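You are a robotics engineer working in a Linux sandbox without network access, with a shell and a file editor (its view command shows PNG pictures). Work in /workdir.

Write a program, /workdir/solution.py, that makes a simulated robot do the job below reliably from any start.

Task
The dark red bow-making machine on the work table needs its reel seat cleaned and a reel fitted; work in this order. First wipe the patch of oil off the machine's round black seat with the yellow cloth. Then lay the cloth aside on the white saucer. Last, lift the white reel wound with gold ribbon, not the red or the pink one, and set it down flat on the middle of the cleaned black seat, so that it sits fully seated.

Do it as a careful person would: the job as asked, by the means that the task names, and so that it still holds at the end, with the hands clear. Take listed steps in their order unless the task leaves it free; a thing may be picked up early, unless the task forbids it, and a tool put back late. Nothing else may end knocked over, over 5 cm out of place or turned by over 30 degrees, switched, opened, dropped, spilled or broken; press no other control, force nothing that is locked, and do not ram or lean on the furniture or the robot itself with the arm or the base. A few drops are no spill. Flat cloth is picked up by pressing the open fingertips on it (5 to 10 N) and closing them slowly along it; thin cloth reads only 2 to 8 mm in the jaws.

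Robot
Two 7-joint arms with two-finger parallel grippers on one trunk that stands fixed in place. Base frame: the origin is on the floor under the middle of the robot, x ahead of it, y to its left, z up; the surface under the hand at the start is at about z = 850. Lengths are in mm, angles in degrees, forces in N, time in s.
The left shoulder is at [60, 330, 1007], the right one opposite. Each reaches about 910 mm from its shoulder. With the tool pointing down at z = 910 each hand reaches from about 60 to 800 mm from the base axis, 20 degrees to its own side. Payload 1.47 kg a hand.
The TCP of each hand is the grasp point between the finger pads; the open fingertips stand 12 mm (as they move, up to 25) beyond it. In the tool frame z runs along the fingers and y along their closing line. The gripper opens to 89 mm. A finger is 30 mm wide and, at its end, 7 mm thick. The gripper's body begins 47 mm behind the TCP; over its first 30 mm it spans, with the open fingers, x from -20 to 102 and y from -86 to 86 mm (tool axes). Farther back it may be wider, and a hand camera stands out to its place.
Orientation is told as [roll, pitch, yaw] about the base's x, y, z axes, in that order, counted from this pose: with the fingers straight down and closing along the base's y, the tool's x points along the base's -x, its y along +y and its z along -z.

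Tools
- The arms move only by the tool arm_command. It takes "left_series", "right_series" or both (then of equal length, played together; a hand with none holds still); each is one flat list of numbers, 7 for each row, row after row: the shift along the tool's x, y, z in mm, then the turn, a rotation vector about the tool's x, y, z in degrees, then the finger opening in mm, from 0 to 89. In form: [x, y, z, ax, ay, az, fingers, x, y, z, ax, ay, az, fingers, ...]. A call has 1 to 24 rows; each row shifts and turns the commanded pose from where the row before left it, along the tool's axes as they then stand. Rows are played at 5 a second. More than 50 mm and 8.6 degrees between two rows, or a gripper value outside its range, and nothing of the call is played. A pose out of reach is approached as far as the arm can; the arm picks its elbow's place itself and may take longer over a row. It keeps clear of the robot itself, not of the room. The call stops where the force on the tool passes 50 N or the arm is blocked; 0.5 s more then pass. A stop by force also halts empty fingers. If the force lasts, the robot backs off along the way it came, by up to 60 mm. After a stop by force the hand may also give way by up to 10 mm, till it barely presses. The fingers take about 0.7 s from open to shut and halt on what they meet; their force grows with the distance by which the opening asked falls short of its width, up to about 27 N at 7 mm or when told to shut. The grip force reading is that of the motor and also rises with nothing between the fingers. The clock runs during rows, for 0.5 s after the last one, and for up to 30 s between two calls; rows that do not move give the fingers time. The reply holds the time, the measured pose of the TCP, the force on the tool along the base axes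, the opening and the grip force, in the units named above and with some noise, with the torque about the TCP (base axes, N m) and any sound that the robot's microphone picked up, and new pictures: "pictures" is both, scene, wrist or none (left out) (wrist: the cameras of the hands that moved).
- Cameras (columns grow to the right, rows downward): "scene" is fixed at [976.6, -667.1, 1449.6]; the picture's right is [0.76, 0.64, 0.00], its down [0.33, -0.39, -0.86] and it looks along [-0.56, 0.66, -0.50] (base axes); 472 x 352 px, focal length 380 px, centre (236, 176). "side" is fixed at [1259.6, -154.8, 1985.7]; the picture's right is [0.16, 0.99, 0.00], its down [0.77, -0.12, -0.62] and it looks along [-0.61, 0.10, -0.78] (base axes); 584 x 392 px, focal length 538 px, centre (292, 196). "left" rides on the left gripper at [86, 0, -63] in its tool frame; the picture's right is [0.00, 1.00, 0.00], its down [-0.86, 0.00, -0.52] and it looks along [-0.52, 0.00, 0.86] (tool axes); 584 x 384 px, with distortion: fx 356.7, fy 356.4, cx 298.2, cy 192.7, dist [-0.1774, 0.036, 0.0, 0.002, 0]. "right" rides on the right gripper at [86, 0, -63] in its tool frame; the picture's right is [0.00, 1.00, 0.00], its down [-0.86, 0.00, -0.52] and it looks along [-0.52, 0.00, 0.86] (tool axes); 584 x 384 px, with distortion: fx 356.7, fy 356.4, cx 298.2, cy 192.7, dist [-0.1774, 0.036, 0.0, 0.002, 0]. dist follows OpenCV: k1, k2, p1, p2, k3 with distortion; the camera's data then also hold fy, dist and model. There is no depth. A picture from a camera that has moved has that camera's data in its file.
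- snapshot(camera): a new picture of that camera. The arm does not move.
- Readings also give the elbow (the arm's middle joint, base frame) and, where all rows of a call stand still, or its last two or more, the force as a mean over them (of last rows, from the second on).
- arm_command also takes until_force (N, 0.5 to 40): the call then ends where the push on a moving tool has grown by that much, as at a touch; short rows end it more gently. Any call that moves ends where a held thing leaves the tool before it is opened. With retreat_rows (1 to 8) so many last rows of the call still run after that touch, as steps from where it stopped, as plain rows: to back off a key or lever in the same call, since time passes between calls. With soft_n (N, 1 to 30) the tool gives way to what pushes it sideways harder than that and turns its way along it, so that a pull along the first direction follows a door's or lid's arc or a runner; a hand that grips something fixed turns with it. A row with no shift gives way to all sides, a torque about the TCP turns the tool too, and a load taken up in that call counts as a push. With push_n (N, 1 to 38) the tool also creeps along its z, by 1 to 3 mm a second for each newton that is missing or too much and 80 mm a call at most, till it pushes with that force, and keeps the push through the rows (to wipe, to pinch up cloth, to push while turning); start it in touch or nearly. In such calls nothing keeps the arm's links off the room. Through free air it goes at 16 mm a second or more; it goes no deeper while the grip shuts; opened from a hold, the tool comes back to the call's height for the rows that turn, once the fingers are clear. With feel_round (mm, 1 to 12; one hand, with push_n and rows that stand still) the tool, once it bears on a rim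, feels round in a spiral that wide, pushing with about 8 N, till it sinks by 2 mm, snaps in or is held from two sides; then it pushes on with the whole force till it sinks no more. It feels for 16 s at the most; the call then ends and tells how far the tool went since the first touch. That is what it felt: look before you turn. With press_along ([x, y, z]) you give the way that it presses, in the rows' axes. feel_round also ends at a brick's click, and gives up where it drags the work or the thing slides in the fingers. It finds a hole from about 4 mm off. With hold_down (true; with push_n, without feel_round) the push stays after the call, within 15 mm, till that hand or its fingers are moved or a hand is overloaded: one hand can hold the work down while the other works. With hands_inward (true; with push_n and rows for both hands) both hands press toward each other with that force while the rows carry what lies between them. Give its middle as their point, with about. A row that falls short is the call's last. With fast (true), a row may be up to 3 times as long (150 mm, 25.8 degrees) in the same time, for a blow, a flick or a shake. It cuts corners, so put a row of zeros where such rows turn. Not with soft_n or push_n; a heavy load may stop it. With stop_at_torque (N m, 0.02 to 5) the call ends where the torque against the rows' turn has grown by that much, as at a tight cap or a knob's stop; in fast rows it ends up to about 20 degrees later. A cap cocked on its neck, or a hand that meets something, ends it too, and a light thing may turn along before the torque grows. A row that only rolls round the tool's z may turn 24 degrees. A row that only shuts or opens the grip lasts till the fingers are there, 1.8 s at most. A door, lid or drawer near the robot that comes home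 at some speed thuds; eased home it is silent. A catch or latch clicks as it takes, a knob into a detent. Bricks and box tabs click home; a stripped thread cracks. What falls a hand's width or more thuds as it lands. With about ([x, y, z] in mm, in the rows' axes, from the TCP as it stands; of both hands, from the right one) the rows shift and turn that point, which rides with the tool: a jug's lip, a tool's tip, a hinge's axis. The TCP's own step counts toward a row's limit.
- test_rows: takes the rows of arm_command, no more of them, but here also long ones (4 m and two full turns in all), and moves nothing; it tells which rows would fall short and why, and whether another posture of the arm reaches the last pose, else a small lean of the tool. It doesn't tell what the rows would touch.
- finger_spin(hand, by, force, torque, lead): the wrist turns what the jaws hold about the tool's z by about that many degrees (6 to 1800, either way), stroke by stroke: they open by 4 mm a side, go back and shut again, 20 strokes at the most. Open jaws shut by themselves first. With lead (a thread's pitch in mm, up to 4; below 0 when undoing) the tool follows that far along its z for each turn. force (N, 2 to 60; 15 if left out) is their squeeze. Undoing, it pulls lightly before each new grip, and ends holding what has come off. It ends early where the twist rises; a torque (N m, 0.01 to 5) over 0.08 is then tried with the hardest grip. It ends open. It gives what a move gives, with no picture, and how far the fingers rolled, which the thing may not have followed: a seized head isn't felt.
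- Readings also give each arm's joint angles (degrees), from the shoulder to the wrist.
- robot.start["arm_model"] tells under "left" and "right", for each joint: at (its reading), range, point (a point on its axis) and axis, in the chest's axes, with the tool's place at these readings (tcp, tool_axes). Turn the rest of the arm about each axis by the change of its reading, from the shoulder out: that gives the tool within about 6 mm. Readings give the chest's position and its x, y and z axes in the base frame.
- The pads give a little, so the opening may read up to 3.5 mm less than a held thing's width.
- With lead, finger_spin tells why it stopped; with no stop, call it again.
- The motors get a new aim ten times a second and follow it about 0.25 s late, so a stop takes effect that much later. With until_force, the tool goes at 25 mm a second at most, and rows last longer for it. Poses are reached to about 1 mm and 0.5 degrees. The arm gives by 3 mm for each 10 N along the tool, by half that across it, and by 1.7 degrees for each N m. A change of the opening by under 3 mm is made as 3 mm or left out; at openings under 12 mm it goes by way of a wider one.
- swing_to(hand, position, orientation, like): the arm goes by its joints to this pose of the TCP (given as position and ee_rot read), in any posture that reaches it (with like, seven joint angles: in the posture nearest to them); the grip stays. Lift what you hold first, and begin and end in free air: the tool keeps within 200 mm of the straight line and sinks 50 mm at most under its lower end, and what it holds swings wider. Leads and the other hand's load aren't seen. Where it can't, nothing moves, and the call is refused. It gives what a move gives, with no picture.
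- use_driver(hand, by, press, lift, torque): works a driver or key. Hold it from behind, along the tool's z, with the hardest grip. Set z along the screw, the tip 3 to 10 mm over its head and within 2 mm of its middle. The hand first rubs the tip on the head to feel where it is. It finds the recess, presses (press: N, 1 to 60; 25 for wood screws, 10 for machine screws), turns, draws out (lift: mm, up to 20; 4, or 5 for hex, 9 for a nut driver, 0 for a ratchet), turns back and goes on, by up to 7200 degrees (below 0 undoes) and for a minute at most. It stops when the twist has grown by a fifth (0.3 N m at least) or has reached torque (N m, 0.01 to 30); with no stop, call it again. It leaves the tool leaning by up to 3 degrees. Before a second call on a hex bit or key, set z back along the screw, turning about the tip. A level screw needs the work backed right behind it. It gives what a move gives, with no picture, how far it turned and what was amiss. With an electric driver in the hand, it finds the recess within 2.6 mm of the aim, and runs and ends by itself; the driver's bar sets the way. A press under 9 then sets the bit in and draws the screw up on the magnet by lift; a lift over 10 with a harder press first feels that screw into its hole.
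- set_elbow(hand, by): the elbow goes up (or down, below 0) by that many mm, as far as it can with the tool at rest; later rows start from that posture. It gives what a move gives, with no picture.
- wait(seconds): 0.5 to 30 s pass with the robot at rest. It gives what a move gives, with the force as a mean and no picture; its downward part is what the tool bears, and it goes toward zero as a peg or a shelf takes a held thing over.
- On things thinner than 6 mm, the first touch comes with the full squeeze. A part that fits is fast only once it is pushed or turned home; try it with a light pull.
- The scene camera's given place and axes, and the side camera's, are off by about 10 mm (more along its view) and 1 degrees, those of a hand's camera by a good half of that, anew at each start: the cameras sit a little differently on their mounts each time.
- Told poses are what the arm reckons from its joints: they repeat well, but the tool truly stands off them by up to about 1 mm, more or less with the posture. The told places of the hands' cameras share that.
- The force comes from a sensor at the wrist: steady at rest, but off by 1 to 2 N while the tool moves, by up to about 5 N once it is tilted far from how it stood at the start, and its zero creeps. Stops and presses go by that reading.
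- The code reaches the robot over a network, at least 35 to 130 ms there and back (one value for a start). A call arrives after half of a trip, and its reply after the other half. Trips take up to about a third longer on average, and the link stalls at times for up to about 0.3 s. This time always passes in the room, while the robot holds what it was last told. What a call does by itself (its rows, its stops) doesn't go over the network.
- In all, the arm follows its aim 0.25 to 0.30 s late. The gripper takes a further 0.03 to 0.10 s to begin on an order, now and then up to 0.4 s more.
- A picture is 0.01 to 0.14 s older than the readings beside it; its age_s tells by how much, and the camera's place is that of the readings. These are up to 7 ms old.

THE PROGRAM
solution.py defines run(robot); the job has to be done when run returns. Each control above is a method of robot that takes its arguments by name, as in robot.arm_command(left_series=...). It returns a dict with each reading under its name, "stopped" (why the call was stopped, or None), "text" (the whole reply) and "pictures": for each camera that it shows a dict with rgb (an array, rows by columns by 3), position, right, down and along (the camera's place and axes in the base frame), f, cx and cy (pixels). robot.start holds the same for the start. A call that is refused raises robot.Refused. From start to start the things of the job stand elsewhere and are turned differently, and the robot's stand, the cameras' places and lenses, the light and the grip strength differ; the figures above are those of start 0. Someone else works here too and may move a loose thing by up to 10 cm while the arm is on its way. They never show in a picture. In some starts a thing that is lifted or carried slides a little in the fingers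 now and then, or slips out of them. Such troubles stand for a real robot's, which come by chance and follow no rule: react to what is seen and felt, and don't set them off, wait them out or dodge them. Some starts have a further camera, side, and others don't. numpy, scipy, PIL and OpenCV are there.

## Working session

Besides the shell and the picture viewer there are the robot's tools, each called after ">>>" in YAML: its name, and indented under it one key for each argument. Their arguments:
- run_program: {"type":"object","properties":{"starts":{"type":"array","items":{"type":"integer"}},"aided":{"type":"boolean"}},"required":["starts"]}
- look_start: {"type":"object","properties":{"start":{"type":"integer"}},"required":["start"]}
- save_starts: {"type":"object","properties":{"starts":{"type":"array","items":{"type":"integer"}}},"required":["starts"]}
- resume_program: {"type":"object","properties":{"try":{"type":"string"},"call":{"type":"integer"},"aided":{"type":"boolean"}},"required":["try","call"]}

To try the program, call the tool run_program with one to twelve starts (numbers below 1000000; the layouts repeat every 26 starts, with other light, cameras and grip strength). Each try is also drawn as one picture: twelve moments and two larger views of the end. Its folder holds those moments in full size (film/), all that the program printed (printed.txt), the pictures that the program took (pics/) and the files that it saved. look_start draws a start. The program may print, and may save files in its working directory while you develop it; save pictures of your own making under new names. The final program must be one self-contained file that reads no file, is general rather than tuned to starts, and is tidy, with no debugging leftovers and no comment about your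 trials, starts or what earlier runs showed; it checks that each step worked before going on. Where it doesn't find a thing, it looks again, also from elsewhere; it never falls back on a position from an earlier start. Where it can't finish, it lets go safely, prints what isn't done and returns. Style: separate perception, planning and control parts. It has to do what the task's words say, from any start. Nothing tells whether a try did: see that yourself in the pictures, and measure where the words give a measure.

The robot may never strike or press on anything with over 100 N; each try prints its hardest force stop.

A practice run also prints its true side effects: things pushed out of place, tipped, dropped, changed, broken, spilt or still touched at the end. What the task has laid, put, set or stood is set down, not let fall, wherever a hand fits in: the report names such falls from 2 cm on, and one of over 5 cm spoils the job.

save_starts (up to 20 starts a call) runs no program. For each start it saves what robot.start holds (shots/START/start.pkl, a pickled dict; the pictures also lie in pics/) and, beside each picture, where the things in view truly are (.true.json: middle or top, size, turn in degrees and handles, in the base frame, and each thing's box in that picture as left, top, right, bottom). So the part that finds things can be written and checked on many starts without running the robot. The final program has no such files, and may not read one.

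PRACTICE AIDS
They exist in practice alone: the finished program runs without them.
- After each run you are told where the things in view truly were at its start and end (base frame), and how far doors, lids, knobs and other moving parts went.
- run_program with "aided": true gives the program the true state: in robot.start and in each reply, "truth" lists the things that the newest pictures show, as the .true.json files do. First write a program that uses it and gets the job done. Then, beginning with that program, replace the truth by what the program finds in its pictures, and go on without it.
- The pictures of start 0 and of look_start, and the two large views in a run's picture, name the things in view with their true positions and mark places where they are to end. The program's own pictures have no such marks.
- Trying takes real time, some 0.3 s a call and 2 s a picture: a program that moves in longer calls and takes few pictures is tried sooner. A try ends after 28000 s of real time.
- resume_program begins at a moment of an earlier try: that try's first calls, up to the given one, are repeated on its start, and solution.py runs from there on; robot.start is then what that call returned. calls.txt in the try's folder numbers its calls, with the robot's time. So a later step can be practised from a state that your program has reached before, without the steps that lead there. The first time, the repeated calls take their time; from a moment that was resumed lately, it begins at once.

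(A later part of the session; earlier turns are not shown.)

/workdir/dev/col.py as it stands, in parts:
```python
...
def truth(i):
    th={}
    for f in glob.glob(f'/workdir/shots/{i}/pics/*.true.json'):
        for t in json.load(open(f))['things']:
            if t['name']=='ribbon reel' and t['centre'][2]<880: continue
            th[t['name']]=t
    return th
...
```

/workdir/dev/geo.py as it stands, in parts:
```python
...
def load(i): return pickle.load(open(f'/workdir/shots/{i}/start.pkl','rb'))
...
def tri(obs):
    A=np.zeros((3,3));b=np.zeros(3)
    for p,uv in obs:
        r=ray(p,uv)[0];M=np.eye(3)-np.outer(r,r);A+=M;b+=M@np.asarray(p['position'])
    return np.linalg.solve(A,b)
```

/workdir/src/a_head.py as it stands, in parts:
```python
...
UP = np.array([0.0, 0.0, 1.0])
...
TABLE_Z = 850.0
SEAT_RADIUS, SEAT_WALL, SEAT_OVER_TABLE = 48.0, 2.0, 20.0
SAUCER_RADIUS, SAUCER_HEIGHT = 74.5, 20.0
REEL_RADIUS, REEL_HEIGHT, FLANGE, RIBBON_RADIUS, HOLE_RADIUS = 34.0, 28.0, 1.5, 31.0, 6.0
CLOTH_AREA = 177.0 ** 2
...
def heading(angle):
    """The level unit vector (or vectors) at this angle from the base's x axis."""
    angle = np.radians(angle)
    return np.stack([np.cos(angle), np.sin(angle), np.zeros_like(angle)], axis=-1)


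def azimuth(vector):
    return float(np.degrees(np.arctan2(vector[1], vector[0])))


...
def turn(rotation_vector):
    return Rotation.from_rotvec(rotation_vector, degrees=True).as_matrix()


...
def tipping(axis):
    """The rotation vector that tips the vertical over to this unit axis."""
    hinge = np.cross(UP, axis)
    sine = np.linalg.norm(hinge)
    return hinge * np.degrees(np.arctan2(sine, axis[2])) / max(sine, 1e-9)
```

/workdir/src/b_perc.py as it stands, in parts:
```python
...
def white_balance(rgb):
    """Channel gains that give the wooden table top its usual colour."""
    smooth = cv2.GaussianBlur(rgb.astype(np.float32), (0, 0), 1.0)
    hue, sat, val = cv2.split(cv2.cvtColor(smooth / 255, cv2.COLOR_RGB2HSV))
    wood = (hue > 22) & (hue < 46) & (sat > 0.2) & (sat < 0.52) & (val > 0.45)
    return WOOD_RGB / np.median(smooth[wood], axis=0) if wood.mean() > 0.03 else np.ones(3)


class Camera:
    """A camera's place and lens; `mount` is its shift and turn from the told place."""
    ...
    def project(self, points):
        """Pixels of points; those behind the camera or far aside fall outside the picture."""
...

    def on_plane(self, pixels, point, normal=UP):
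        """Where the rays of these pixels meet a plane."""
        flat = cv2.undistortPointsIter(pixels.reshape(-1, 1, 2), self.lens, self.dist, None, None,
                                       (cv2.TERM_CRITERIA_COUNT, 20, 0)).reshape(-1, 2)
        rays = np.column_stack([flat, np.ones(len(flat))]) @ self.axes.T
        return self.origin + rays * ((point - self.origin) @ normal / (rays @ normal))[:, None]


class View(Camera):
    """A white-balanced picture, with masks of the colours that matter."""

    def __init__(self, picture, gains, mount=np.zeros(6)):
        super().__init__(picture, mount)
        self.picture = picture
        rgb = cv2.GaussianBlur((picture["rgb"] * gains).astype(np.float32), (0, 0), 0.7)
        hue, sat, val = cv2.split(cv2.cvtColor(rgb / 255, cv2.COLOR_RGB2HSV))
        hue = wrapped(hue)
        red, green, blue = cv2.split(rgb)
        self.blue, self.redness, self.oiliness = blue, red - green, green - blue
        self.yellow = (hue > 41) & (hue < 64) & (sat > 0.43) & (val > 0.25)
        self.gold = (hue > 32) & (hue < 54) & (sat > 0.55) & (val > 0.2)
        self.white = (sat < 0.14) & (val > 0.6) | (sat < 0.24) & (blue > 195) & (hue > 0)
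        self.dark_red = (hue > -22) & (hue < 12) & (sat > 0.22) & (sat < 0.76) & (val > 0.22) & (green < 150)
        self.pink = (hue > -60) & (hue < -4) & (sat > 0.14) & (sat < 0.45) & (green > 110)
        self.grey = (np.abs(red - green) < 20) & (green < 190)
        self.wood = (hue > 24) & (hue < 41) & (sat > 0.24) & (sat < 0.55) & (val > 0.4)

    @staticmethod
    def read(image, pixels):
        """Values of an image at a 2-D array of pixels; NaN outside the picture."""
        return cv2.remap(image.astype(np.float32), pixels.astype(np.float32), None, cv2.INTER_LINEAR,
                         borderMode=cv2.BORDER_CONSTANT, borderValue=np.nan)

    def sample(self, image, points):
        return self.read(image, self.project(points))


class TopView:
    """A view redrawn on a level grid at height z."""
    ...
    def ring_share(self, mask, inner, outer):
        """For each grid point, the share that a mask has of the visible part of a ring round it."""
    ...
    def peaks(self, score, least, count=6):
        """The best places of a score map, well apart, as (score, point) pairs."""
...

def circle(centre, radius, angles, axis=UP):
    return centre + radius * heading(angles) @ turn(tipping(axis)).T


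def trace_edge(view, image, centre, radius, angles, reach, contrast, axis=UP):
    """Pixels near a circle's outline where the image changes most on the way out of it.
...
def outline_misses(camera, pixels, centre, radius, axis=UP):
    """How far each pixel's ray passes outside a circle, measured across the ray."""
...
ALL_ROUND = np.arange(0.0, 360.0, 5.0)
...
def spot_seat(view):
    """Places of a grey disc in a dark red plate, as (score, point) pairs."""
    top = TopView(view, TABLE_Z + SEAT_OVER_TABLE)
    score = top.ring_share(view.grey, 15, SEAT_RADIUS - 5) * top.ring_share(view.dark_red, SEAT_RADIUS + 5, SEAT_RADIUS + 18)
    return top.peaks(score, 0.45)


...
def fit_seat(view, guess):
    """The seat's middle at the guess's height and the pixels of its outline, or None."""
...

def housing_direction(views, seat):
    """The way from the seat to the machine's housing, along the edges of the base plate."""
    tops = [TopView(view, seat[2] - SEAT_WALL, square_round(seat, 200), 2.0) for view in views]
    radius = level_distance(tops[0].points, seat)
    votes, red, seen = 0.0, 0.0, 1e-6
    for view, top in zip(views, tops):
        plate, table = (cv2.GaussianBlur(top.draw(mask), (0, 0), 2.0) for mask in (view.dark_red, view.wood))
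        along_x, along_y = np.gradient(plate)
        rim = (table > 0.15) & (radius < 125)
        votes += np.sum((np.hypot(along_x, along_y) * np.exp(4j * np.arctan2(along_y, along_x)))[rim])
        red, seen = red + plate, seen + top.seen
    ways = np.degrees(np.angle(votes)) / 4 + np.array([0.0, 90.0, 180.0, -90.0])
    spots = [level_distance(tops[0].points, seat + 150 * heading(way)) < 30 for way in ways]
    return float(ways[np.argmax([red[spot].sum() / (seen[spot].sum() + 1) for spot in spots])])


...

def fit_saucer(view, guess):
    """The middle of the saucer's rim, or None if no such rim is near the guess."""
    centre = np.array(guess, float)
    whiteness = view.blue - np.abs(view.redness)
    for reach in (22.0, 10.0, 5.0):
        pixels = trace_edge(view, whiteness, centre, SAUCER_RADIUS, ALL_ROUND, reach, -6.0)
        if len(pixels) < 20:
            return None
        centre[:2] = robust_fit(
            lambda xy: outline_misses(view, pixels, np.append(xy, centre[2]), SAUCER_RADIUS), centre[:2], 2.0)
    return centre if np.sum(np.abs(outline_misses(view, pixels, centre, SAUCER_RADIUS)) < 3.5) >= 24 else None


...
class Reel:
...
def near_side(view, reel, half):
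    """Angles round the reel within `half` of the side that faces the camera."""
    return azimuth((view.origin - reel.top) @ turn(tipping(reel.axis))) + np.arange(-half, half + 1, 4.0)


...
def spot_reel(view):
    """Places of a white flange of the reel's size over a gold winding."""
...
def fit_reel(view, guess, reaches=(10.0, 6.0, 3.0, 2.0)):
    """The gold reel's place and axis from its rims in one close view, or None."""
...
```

```bash
cd /workdir; cat > dev/dbg2.py <<'E'
import sys,os,time,pickle; sys.path.insert(0,'/workdir/dev')
exec(open('/workdir/src/a_head.py').read()+open('/workdir/src/b_perc.py').read())
from geo import load
from col import truth
np.set_printoptions(suppress=True,precision=2,linewidth=150)
for run,i in (('003_start1',1),('005_start4',4),('005_start5',5)):
    L=pickle.load(open(f'runs/{run}/log.pkl','rb')); s=load(i); th=truth(i); g=white_balance(s['pictures']['left']['rgb'])
    S=np.array(th['bow maker reel seat']['top']);o=[];ro=[];RT=np.array(th['ribbon reel']['centre'])+[0,0,14]
    for e in L:
        if e['cam']=='left' and e['name'].startswith('seat'):
            v=View(e['pic'],g); c=spot_seat(v); f=fit_seat(v,c[0][1]); px=trace_edge(v,v.redness,f[0],48,ALL_ROUND,7,5.); o.append((e['pic'],px))
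        if e['cam']=='left' and e['name'] in('reel','reel0','reel25') and len(ro)<3:
            v=View(e['pic'],g); reel=fit_reel(v,Reel(spot_reel(v)[0][1],UP)); reach=2
            rims = [(FLANGE, REEL_RADIUS, near_side(v, reel, 76), -1, reach),(REEL_HEIGHT - FLANGE, RIBBON_RADIUS, near_side(v, reel, 52), 1, reach),(0.0, REEL_RADIUS, near_side(v, reel, 84) + 180, -1, reach),(0.0, HOLE_RADIUS, ALL_ROUND[::3], 1, 2)]
            ro.append((e['pic'],[trace_edge(v,v.blue,reel.top-d*reel.axis,r,a,sp,6.*sg,reel.axis) for d,r,a,sg,sp in rims]))
    def res(x):
        r=[np.minimum(outline_misses(Camera(p,x[:6]),px,x[6:9],x[9]),outline_misses(Camera(p,x[:6]),px,x[6:9]-x[10]*UP,x[9])) for p,px in o]
        for p,E in ro:
            C=Camera(p,x[:6]);T=x[11:14];R,fl,rr,dep,hr=x[14:19]
            r+=[outline_misses(C,E[0],T-fl*UP,R),outline_misses(C,E[1],T-dep*UP,rr),outline_misses(C,E[2],T,R),outline_misses(C,E[3],T,hr)]
        return np.concatenate(r+[x[:6]/[20,20,20,3,3,3],[(x[8]-870)*5,(x[13]-900)*5]])
    r=least_squares(res,[0]*6+list(S)+[48,2]+list(RT)+[34,1.5,31,26.5,6],loss='soft_l1',f_scale=.3); print(r.x[:6],r.x[6:9]-S,r.x[9:11],r.x[11:14]-RT,r.x[14:],np.std(r.fun))
E
python3 dev/dbg2.py
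```

```text
[-3.06  0.53 -0.55  0.25 -0.19  0.52] [ 0.08 -0.66 -0.26] [49.11  4.36] [ 0.38 -0.87 -0.  ] [34.05  0.99 31.02 26.57  6.58] 0.22791035958976089
[  2.33   2.33 -13.71  -0.36   0.22   0.19] [-0.86  0.47 -0.38] [49.47  4.84] [-0.8  -0.27  0.02] [34.1   0.67 31.43 26.26  6.69] 0.2248596517807
[ 3.34  4.48 -2.28  0.65 -0.42 -0.16] [-0.23  0.84 -0.08] [48.33  2.99] [0.29 0.46 1.96] [33.26  1.02 30.95 25.18  6.33] 0.4411465966505206
```

```bash
cd /workdir; python3 - <<'E'
s=open('src/a_head.py').read()
s=s.replace("48.0, 2.0, 20.0","49.3, 4.5, 20.0").replace("34.0, 28.0, 1.5, 31.0, 6.0","34.0, 28.0, 1.2, 31.2, 6.6")
open('src/a_head.py','w').write(s)
s=open('src/b_perc.py').read()
a=s.index("    def on_plane"); b=s.index("class View(Camera)")
s=s[:a].rstrip()+"\n\n\n"+s[b:]
a=s.index("def circle(")
s=s[:a]+'''# ----------------------------------- round things' rims -----------------------------------

ALL_ROUND = np.arange(0.0, 360.0, 5.0)


@dataclass
class Disc:
    """A round thing, given by the middle of its top face and its axis."""
    top: np.ndarray
    axis: np.ndarray

    @property
    def tilt(self):
        return float(np.linalg.norm(tipping(self.axis)))

    def place(self, points):
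        """From the thing's own frame to the base frame."""
        return self.top + points @ turn(tipping(self.axis)).T

    def own(self, point):
        return (point - self.top) @ turn(tipping(self.axis))


@dataclass
class Rim:
    """An arc of a Disc across which `image` changes outwards by at least `contrast` a pixel."""
    image: np.ndarray
    contrast: float
    radius: float
    depth: object
    angles: np.ndarray

    def points(self, ahead=0.0):
        return self.radius * heading(self.angles + ahead) - np.multiply.outer(self.depth, UP)


@dataclass
class Outline:
    """Points of a Disc, each with the edge pixel and the edge normal found for it."""
    points: np.ndarray
    pixels: np.ndarray
    normals: np.ndarray

    def misses(self, camera, disc):
        return np.sum((camera.project(disc.place(self.points)) - self.pixels) * self.normals, axis=1)


def trace_rim(view, disc, rim, reach):
    """The fields of an Outline for the strongest edges within `reach` mm of a rim."""
    pixels = view.project(disc.place(rim.points()))
    tangents = view.project(disc.place(rim.points(1.0))) - pixels
    normals = tangents[:, ::-1] * [-1, 1] / np.maximum(np.linalg.norm(tangents, axis=1), 1e-6)[:, None]
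    span = max(3.0, min(reach, 0.75 * rim.radius) * view.lens[0, 0] / np.linalg.norm(disc.top - view.origin))
    offsets = np.arange(-span - 1, span + 1.25, 0.5)
    profiles = View.read(rim.image, pixels[:, None] + normals[:, None] * offsets[None, :, None])
    slopes = np.nan_to_num(profiles[:, 2:] - profiles[:, :-2]) / rim.contrast
    offsets = offsets[1:-1]
    best = (slopes * (1 - 0.5 * (offsets / span) ** 2)).argmax(axis=1)
    strength = slopes[np.arange(len(best)), best]
    close = np.abs(offsets[None] - offsets[best][:, None]) <= 2.0
    weights = close * np.maximum(slopes - 0.5 * strength[:, None], 0) + 1e-9
    pixels = pixels + normals * ((weights * offsets).sum(axis=1) / weights.sum(axis=1))[:, None]
    return [field[strength > 1] for field in (rim.points(), pixels, normals)]


def fit_disc(view, rims_of, guess, slack, reaches):
    """Fit a Disc to its rims' edges; `slack` is how far x, y, z and the two tilts may be off.

    Returns the disc, the outline that agrees with it and that outline's share of the rims.
    """
    def posed(unknowns):
        return Disc(unknowns[:3], turn([*unknowns[3:], 0.0]) @ UP)

    unknowns = first = np.concatenate([guess.top, tipping(guess.axis)[:2]])
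    for reach in reaches:
        disc = posed(unknowns)
        rims = rims_of(view, disc)
        outline = Outline(*map(np.concatenate, zip(*(trace_rim(view, disc, rim, reach) for rim in rims))))
        if len(outline.points) < 15:
            return guess, outline, 0.0
        unknowns = least_squares(lambda x: np.concatenate([outline.misses(view, posed(x)), (x - first) / slack]),
                                 unknowns, loss="cauchy", f_scale=reach / 2.5, max_nfev=30).x
    disc = posed(unknowns)
    agree = np.abs(outline.misses(view, disc)) < 2.0
    outline = Outline(outline.points[agree], outline.pixels[agree], outline.normals[agree])
    return disc, outline, agree.sum() / sum(len(rim.angles) for rim in rims)


LYING_FLAT = np.array([50.0, 50.0, 5.0, 0.02, 0.02])
ANY_WAY = np.array([20.0, 20.0, 20.0, 10.0, 10.0])


# ---------------------------------------- the seat ----------------------------------------

def spot_seat(view):
    """Places of a grey disc in a dark red plate, as (score, point) pairs."""
    top = TopView(view, TABLE_Z + SEAT_OVER_TABLE)
    score = (top.ring_share(view.grey, 15, SEAT_RADIUS - 5)
             * top.ring_share(view.dark_red, SEAT_RADIUS + 5, SEAT_RADIUS + 18))
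    return top.peaks(score, 0.5)


def seat_rims(view, seat):
    """The seat's silhouette, which takes in its wall where that faces the camera."""
    wall_shows = heading(ALL_ROUND) @ seat.own(view.origin) > SEAT_RADIUS
    return [Rim(view.redness, 4.0, SEAT_RADIUS, SEAT_WALL * wall_shows, ALL_ROUND)]


def fit_seat(view, guess):
    """The middle of the seat as this view has it and the seat's outline, or None."""
    seat, outline, share = fit_disc(view, seat_rims, Disc(guess, UP), LYING_FLAT, (16.0, 7.0, 4.0, 3.0))
    return (seat.top, outline) if share > 0.55 and abs(seat.top[2] - guess[2]) < 30 else None


def calibrate(outlines, seat, slack):
    """A hand camera's mount error and the seat's middle, from (picture, seat outline) pairs.

    `slack` tells how far the given middle may be off along each axis.
    """
    mount_slack = np.array([4.0, 4.0, 8.0, 0.5, 0.5, 0.5])

    def residuals(unknowns):
        mount, centre, swell = unknowns[:6], unknowns[6:9], unknowns[9]
        misses = [outline.misses(Camera(picture, mount), Disc(centre, UP)) - swell for picture, outline in outlines]
        return np.concatenate([np.concatenate(misses) / 3, mount / mount_slack, (centre - seat) / slack, [swell / 0.4]])

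    best = least_squares(residuals, np.concatenate([np.zeros(6), seat, [0.0]])).x
    return best[:6], best[6:9]


'''+s[s.index("def housing_direction"):s.index("def fit_saucer")]+'''def saucer_rims(view, saucer):
    return [Rim(view.blue - np.abs(view.redness), -6.0, SAUCER_RADIUS, 0.0, ALL_ROUND)]


def fit_saucer(view, guess):
    """The middle of the saucer's rim, or None if no such rim is near the guess."""
    saucer, _, share = fit_disc(view, saucer_rims, Disc(guess, UP), LYING_FLAT, (22.0, 10.0, 5.0, 3.0))
    return saucer.top if share > 0.33 and abs(saucer.top[2] - guess[2]) < 22 else None


# ---------------------------------------- the reel ----------------------------------------

def near_side(view, reel, half):
    """Angles round the reel within `half` of the side that faces the camera."""
    return azimuth(reel.own(view.origin)) + np.arange(-half, half + 1, 4.0)


def gold_share(view, reel):
    """How much of the winding looks gold where the upper flange doesn't hide it."""
    arc = RIBBON_RADIUS * heading(near_side(view, reel, 40))
    band = reel.place(arc[None] - np.multiply.outer([13.0, 16.0, 19.0, 22.0], UP)[:, None])
    return float(np.nan_to_num(view.sample(view.gold, band)).mean())


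def spot_reel(view):
    """Places of a white flange of the reel's size over a gold winding, on the table or raised."""
    found = []
    for z in TABLE_Z + REEL_HEIGHT + np.array([0.0, 22.0]):
        top = TopView(view, z, step=2.5)
        score = (top.ring_share(view.white, 10, REEL_RADIUS - 4)
                 * (1 - top.ring_share(view.white, REEL_RADIUS + 4, REEL_RADIUS + 12)))
        found += [(value * gold_share(view, Disc(point, UP)), point) for value, point in top.peaks(score, 0.45, 12)]
    return [pair for pair in found if pair[0] > 0.2]


def reel_rims(view, reel):
    """The edges of the gold winding and, where the top face shows, its far rim and its hole."""
    eye = reel.own(view.origin)
    half = min(76.0, np.degrees(np.arccos(min(REEL_RADIUS / np.hypot(*eye[:2]), 0.7))) - 4)
    rims = [Rim(view.blue, -6.0, REEL_RADIUS, FLANGE, near_side(view, reel, half)),
            Rim(view.blue, 6.0, RIBBON_RADIUS, REEL_HEIGHT - FLANGE, near_side(view, reel, half - 12))]
    if eye[2] > 0.25 * np.linalg.norm(eye):
        rims += [Rim(view.blue, -6.0, REEL_RADIUS, 0.0, near_side(view, reel, 84) + 180),
                 Rim(view.blue, 6.0, HOLE_RADIUS, 0.0, ALL_ROUND[::3])]
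    return rims


def fit_reel(view, guess):
    """The gold reel as a Disc, from one close and slanting view, or None."""
    reel, _, share = fit_disc(view, reel_rims, guess, ANY_WAY, (12.0, 8.0, 5.0, 3.0, 2.0))
    return reel if share > 0.7 and gold_share(view, reel) > 0.6 else None


'''
open('src/b_perc.py','w').write(s)
E
cat > dev/t_fine.py <<'E'
import sys,os,time,pickle; sys.path.insert(0,'/workdir/dev')
exec(open('/workdir/src/a_head.py').read()+open('/workdir/src/b_perc.py').read())
from geo import load
from col import truth
np.set_printoptions(suppress=True,precision=1,linewidth=150)
for run,i in (('003_start1',1),('005_start4',4),('005_start5',5)):
    L=pickle.load(open(f'runs/{run}/log.pkl','rb')); s=load(i); th=truth(i); g=white_balance(s['pictures']['left']['rgb'])
    outl=[];cs=[]
    for e in L:
        if e['cam']=='left' and e['name'].startswith('seat'):
            v=View(e['pic'],g); c=spot_seat(v); f=fit_seat(v,c[0][1]); outl.append((e['pic'],f[1])); cs.append(f[0])
    t=time.time();m,seat=calibrate(outl,np.append(np.mean(cs,0)[:2],870),np.array([50,50,1.5])); print('mount',m,'seat err',seat-th['bow maker reel seat']['top'],[np.std(o.misses(Camera(p,m),Disc(seat,UP))).round(2) for p,o in outl],time.time()-t)
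    for k,e in enumerate(L):
        if e['cam']=='left' and not e['name'].startswith('seat'):
            v=View(e['pic'],g,m)
            tr=[t for t in e['truth'] if t['name']=='ribbon reel']; tr=min(tr,key=lambda t:np.linalg.norm(t['centre']-v.origin))
            r,o,sh=fit_disc(v, reel_rims, Disc(np.array(tr['centre'])+[3,3,17],UP), ANY_WAY, (12.0, 8.0, 5.0, 3.0, 2.0))
            print(e['name'],(r.top-14*r.axis-tr['centre'],round(r.tilt,1),round(float(sh),2)),round(gold_share(v,r),2),tr['tilt'])
E
python3 dev/t_fine.py | sed 's/np.float64//g;s/array//g'
```

```text
mount [-3.2 -0.7 -1.   0.  -0.1  0.3] seat err [ 0.  -0.7 -1. ] [(0.26), (0.27), (0.48), (0.45), (0.24)] 0.027082443237304688
reel0 (([ 0.6, -0.3, -0.1]), 0.4, 1.0) 1.0 0
reel25 (([ 0.4, -0.7, -0.6]), 0.3, 1.0) 1.0 0
mount [  2.    3.  -11.5  -0.1   0.3   0.1] seat err [-0.8  0.5 -1. ] [(0.31), (0.31), (0.31), (0.3)] 0.028446674346923828
reel (([ 0.4, -0.1, -2.7]), 0.6, 1.0) 1.0 0
reel (([ 0.3,  0.2, -1.6]), 0.8, 1.0) 1.0 0
reel (([ 0.5, -0.3, -1.2]), 0.5, 0.99) 1.0 0
reel (([ 0.2, -0.2, -2.5]), 0.3, 1.0) 1.0 0
reel_in (([ 1.1, -0.3, -0.9]), 0.1, 0.92) 1.0 0
reel_grip (([ 1.2, -0. , -0.9]), 0.0, 0.96) 1.0 0
reel_held (([ 0.9,  0.1, -0.4]), 0.1, 0.96) 1.0 0
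reel_held (([ 0.4, -0.1, -1. ]), 10.8, 0.92) 1.0 11
reel_down (([3., 3., 3.]), 0.0, 0.0) 0.0 11
placed (([3., 3., 3.]), 0.0, 0.0) 0.0 11
placed (([-1.4,  0.7,  1. ]), 11.3, 0.36) 0.86 11
mount [ 3.3  1.6 -6.7  0.  -0.4 -0.3] seat err [-0.2  0.9 -0.5] [(0.35), (0.35), (0.27), (0.42)] 0.023655176162719727
reel (([2.3, 0.2, 1.2]), 0.7, 1.0) 1.0 0
reel (([1.8, 2.1, 0.5]), 0.7, 1.0) 1.0 0
reel (([1.6, 0.4, 0.5]), 0.8, 1.0) 1.0 0
reel (([ 0.2,  1. , -5.2]), 0.5, 0.95) 1.0 0
reel_in (([-14.8,  16.4,   8.6]), 16.2, 0.44) 0.66 0
reel_grip (([-14.1,  10.9,   9.9]), 14.5, 0.45) 0.75 0
reel_held (([-14.3,   7.7,   7.1]), 11.0, 0.4) 0.85 0
reel_held (([-0.5, -1.6,  0.2]), 0.3, 0.91) 1.0 0
reel_down (([ 1.3, -2.6,  0.6]), 0.9, 0.78) 1.0 0
placed (([ 0.1,  1.4, -0.3]), 0.7, 0.99) 1.0 0
placed (([-0. ,  4.6,  7.1]), 33.9, 0.66) 0.0 0
```

```bash
cd /workdir; python3 - <<'E'
s=open('src/b_perc.py').read()
s=s.replace("Rim(view.blue, -6.0, REEL_RADIUS, FLANGE,","Rim(view.yellowness, 5.0, REEL_RADIUS, FLANGE,").replace("Rim(view.blue, 6.0, RIBBON_RADIUS,","Rim(view.yellowness, -5.0, RIBBON_RADIUS,")
s=s.replace("oiliness","yellowness")
open('src/b_perc.py','w').write(s)
E
python3 dev/t_fine.py | sed 's/np.float64//g;s/array//g' | tail -25
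cat > dev/meas2.py <<'E'
import sys,os,time,pickle; sys.path.insert(0,'/workdir/dev')
exec(open('/workdir/src/a_head.py').read()+open('/workdir/src/b_perc.py').read())
from geo import load,tri
np.set_printoptions(suppress=True,precision=1,linewidth=150)
L=[e for e in pickle.load(open('runs/003_start1/log.pkl','rb')) if e['cam']=='left']
m=np.array([-3.2,-0.7,-1.,0.,-0.1,0.3])
def P(k):
    p=dict(L[k]['pic']);C=Camera(p,m);p['position']=C.origin-[460,205,870];p['right'],p['down'],p['along']=C.axes.T;return p
def T(**d): return tri([(P(int(k[1:])),uv) for k,uv in d.items()])
print('foot',T(v0=(378,74),v1=(338,175),v2=(349,254),v3=(345,197),v4=(246,148)))
print('bend',T(v0=(411,110),v1=(353,243),v3=(355,329),v4=(228,206)))
print('tip',T(v0=(448,233),v1=(242,289),v3=(247,352),v4=(143,122)))
print('disp corners',T(v1=(314,340),v0=(517,193),v4=(152,248)),T(v1=(361,341),v0=(534,136),v4=(120,271)))
print('pin top rel reel', T(v5=(399,255),v6=(451,174))-[320,50,-870])
print('counter top corner', T(v5=(410,289),v6=(452,206))-[320,50,-870])
E
python3 dev/meas2.py
```

```text
reel25 (([ 1.8, -0.6, -1.4]), 1.2, 0.93) 1.0 0
mount [  2.    3.  -11.5  -0.1   0.3   0.1] seat err [-0.8  0.5 -1. ] [(0.31), (0.31), (0.31), (0.3)] 0.02673935890197754
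reel (([ 2.1, -0.1, -4.3]), 0.5, 0.92) 1.0 0
reel (([ 1.8,  1. , -2.9]), 0.4, 0.93) 1.0 0
reel (([ 1.1, -0.3, -1.8]), 0.3, 0.92) 1.0 0
reel (([ 0.6, -0.2, -2.8]), 0.1, 0.92) 1.0 0
reel_in (([ 1.4, -0.3, -1.1]), 0.2, 0.88) 1.0 0
reel_grip (([ 1.5, -0.1, -1.1]), 0.2, 0.88) 1.0 0
reel_held (([ 1. ,  0.1, -0.5]), 0.1, 0.89) 1.0 0
reel_held (([ 0.8,  0.1, -1.2]), 11.0, 0.89) 1.0 11
reel_down (([3., 3., 3.]), 0.0, 0.0) 0.0 11
placed (([3., 3., 3.]), 0.0, 0.0) 0.0 11
placed (([ 3.9,  2.8, -4.4]), 12.1, 0.33) 0.88 11
mount [ 3.3  1.6 -6.7  0.  -0.4 -0.3] seat err [-0.2  0.9 -0.5] [(0.35), (0.35), (0.27), (0.42)] 0.022402286529541016
reel (([ 5.5, -0. , -1.3]), 2.3, 0.93) 1.0 0
reel (([ 3.8,  3. , -0.7]), 1.8, 0.94) 1.0 0
reel (([ 2.7,  0.3, -0. ]), 1.5, 0.93) 1.0 0
reel (([ 0.8,  1. , -5.4]), 0.8, 0.98) 1.0 0
reel_in (([ 3.3,  0.1, -0.9]), 0.8, 0.89) 1.0 0
reel_grip (([ 4. , -0.1, -1.2]), 1.5, 0.79) 1.0 0
reel_held (([ 3.2,  0.1, -1.2]), 1.1, 0.83) 1.0 0
reel_held (([ 0.3,  4.3, -1.8]), 1.2, 0.85) 1.0 0
reel_down (([ 0.4,  3.6, -1.6]), 1.3, 0.82) 1.0 0
placed (([ 0.1,  2.6, -1. ]), 1.4, 0.93) 1.0 0
placed (([0.5, 0.6, 1. ]), 0.7, 0.6) 0.0 0
foot [-30.1  55.7  -5. ]
bend [-30.1  54.3  90.1]
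tip [ 39.7  83.9 100.3]
disp corners [-11.   84.7 142.7] [-33.8 106.5 130.3]
pin top rel reel [-44.5  62.6 915.7]
counter top corner [  0.   81.2 905.3]
```

```bash
cd /workdir && ls -la . src dev runs && cat src/a_head.py
```

```text
.:
total 40
drwxr-xr-x  9 agent agent 4096 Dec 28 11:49 .
drwxr-xr-x 22 root  root  4096 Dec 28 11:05 ..
drwxr-xr-x  2 agent agent 4096 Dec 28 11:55 dev
drwxr-xr-x  2 agent agent 4096 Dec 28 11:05 pics
drwxr-xr-x  7 agent agent 4096 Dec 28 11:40 runs
drwxr-xr-x 62 agent agent 4096 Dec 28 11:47 shots
-rw-r--r--  1 agent agent 3672 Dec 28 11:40 solution.py
drwxr-xr-x  2 agent agent 4096 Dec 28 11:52 src
drwxr-xr-x  3 agent agent 4096 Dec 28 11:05 start0
drwxr-xr-x  2 agent agent 4096 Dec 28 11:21 v

dev:
total 88
drwxr-xr-x 2 agent agent 4096 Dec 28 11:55 .
drwxr-xr-x 9 agent agent 4096 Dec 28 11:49 ..
-rw-r--r-- 1 agent agent 1671 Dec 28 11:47 col.py
-rw-r--r-- 1 agent agent 1709 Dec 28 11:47 col2.py
-rw-r--r-- 1 agent agent 1051 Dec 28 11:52 dbg1.py
-rw-r--r-- 1 agent agent 1964 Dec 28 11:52 dbg2.py
-rw-r--r-- 1 agent agent 1330 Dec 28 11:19 e1.py
-rw-r--r-- 1 agent agent 2365 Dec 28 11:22 e2.py
-rw-r--r-- 1 agent agent 2817 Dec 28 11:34 e3.py
-rw-r--r-- 1 agent agent  402 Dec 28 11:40 e4.py
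-rw-r--r-- 1 agent agent 1247 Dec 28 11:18 geo.py
-rw-r--r-- 1 agent agent  761 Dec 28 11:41 grip.py
-rw-r--r-- 1 agent agent 2341 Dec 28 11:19 lib0.py
-rw-r--r-- 1 agent agent  929 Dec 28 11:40 lib1.py
-rw-r--r-- 1 agent agent 1648 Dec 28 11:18 meas.py
-rw-r--r-- 1 agent agent 1022 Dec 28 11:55 meas2.py
-rw-r--r-- 1 agent agent  412 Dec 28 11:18 mont.py
-rw-r--r-- 1 agent agent  585 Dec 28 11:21 sheet.py
-rw-r--r-- 1 agent agent 1444 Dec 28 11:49 t_coarse.py
-rw-r--r-- 1 agent agent 1407 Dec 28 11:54 t_fine.py
-rw-r--r-- 1 agent agent 1129 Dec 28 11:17 tab.py
-rw-r--r-- 1 agent agent  647 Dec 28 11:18 zoom.py

runs:
total 28
drwxr-xr-x 7 agent agent 4096 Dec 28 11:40 .
drwxr-xr-x 9 agent agent 4096 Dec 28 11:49 ..
drwxr-xr-x 4 agent agent 4096 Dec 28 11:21 003_start1
drwxr-xr-x 4 agent agent 4096 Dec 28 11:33 004_start1
drwxr-xr-x 4 agent agent 4096 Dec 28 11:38 005_start4
drwxr-xr-x 4 agent agent 4096 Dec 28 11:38 005_start5
drwxr-xr-x 4 agent agent 4096 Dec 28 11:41 006_start4

src:
total 32
drwxr-xr-x 2 agent agent  4096 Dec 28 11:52 .
drwxr-xr-x 9 agent agent  4096 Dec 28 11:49 ..
-rw-r--r-- 1 agent agent  1684 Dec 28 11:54 a_head.py
-rw-r--r-- 1 agent agent 16837 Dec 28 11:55 b_perc.py
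"""Wipe the oil off the bow maker's seat, lay the cloth on the saucer, seat the gold reel.

Lengths are in mm, angles in degrees and forces in N; places are in the base frame.
The file has four parts: perception, planning, control and the job's steps.
"""
from dataclasses import dataclass

import cv2
import numpy as np
from scipy.optimize import least_squares
from scipy.spatial.transform import Rotation

UP = np.array([0.0, 0.0, 1.0])

# The things' own measures.
TABLE_Z = 850.0
SEAT_RADIUS, SEAT_WALL, SEAT_OVER_TABLE = 49.3, 4.5, 20.0
SAUCER_RADIUS, SAUCER_HEIGHT = 74.5, 20.0
REEL_RADIUS, REEL_HEIGHT, FLANGE, RIBBON_RADIUS, HOLE_RADIUS = 34.0, 28.0, 1.2, 31.2, 6.6
CLOTH_AREA = 177.0 ** 2


class Failure(Exception):
    """A step cannot be finished."""


def heading(angle):
    """The level unit vector (or vectors) at this angle from the base's x axis."""
    angle = np.radians(angle)
    return np.stack([np.cos(angle), np.sin(angle), np.zeros_like(angle)], axis=-1)


def azimuth(vector):
    return float(np.degrees(np.arctan2(vector[1], vector[0])))


def level_distance(a, b):
    return np.linalg.norm((np.asarray(a) - b)[..., :2], axis=-1)


def wrapped(angle, period=360.0):
    return (angle + period / 2) % period - period / 2


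def turn(rotation_vector):
    return Rotation.from_rotvec(rotation_vector, degrees=True).as_matrix()


def turn_vector(matrix):
    return Rotation.from_matrix(matrix).as_rotvec(degrees=True)


def tipping(axis):
    """The rotation vector that tips the vertical over to this unit axis."""
    hinge = np.cross(UP, axis)
    sine = np.linalg.norm(hinge)
    return hinge * np.degrees(np.arctan2(sine, axis[2])) / max(sine, 1e-9)
```

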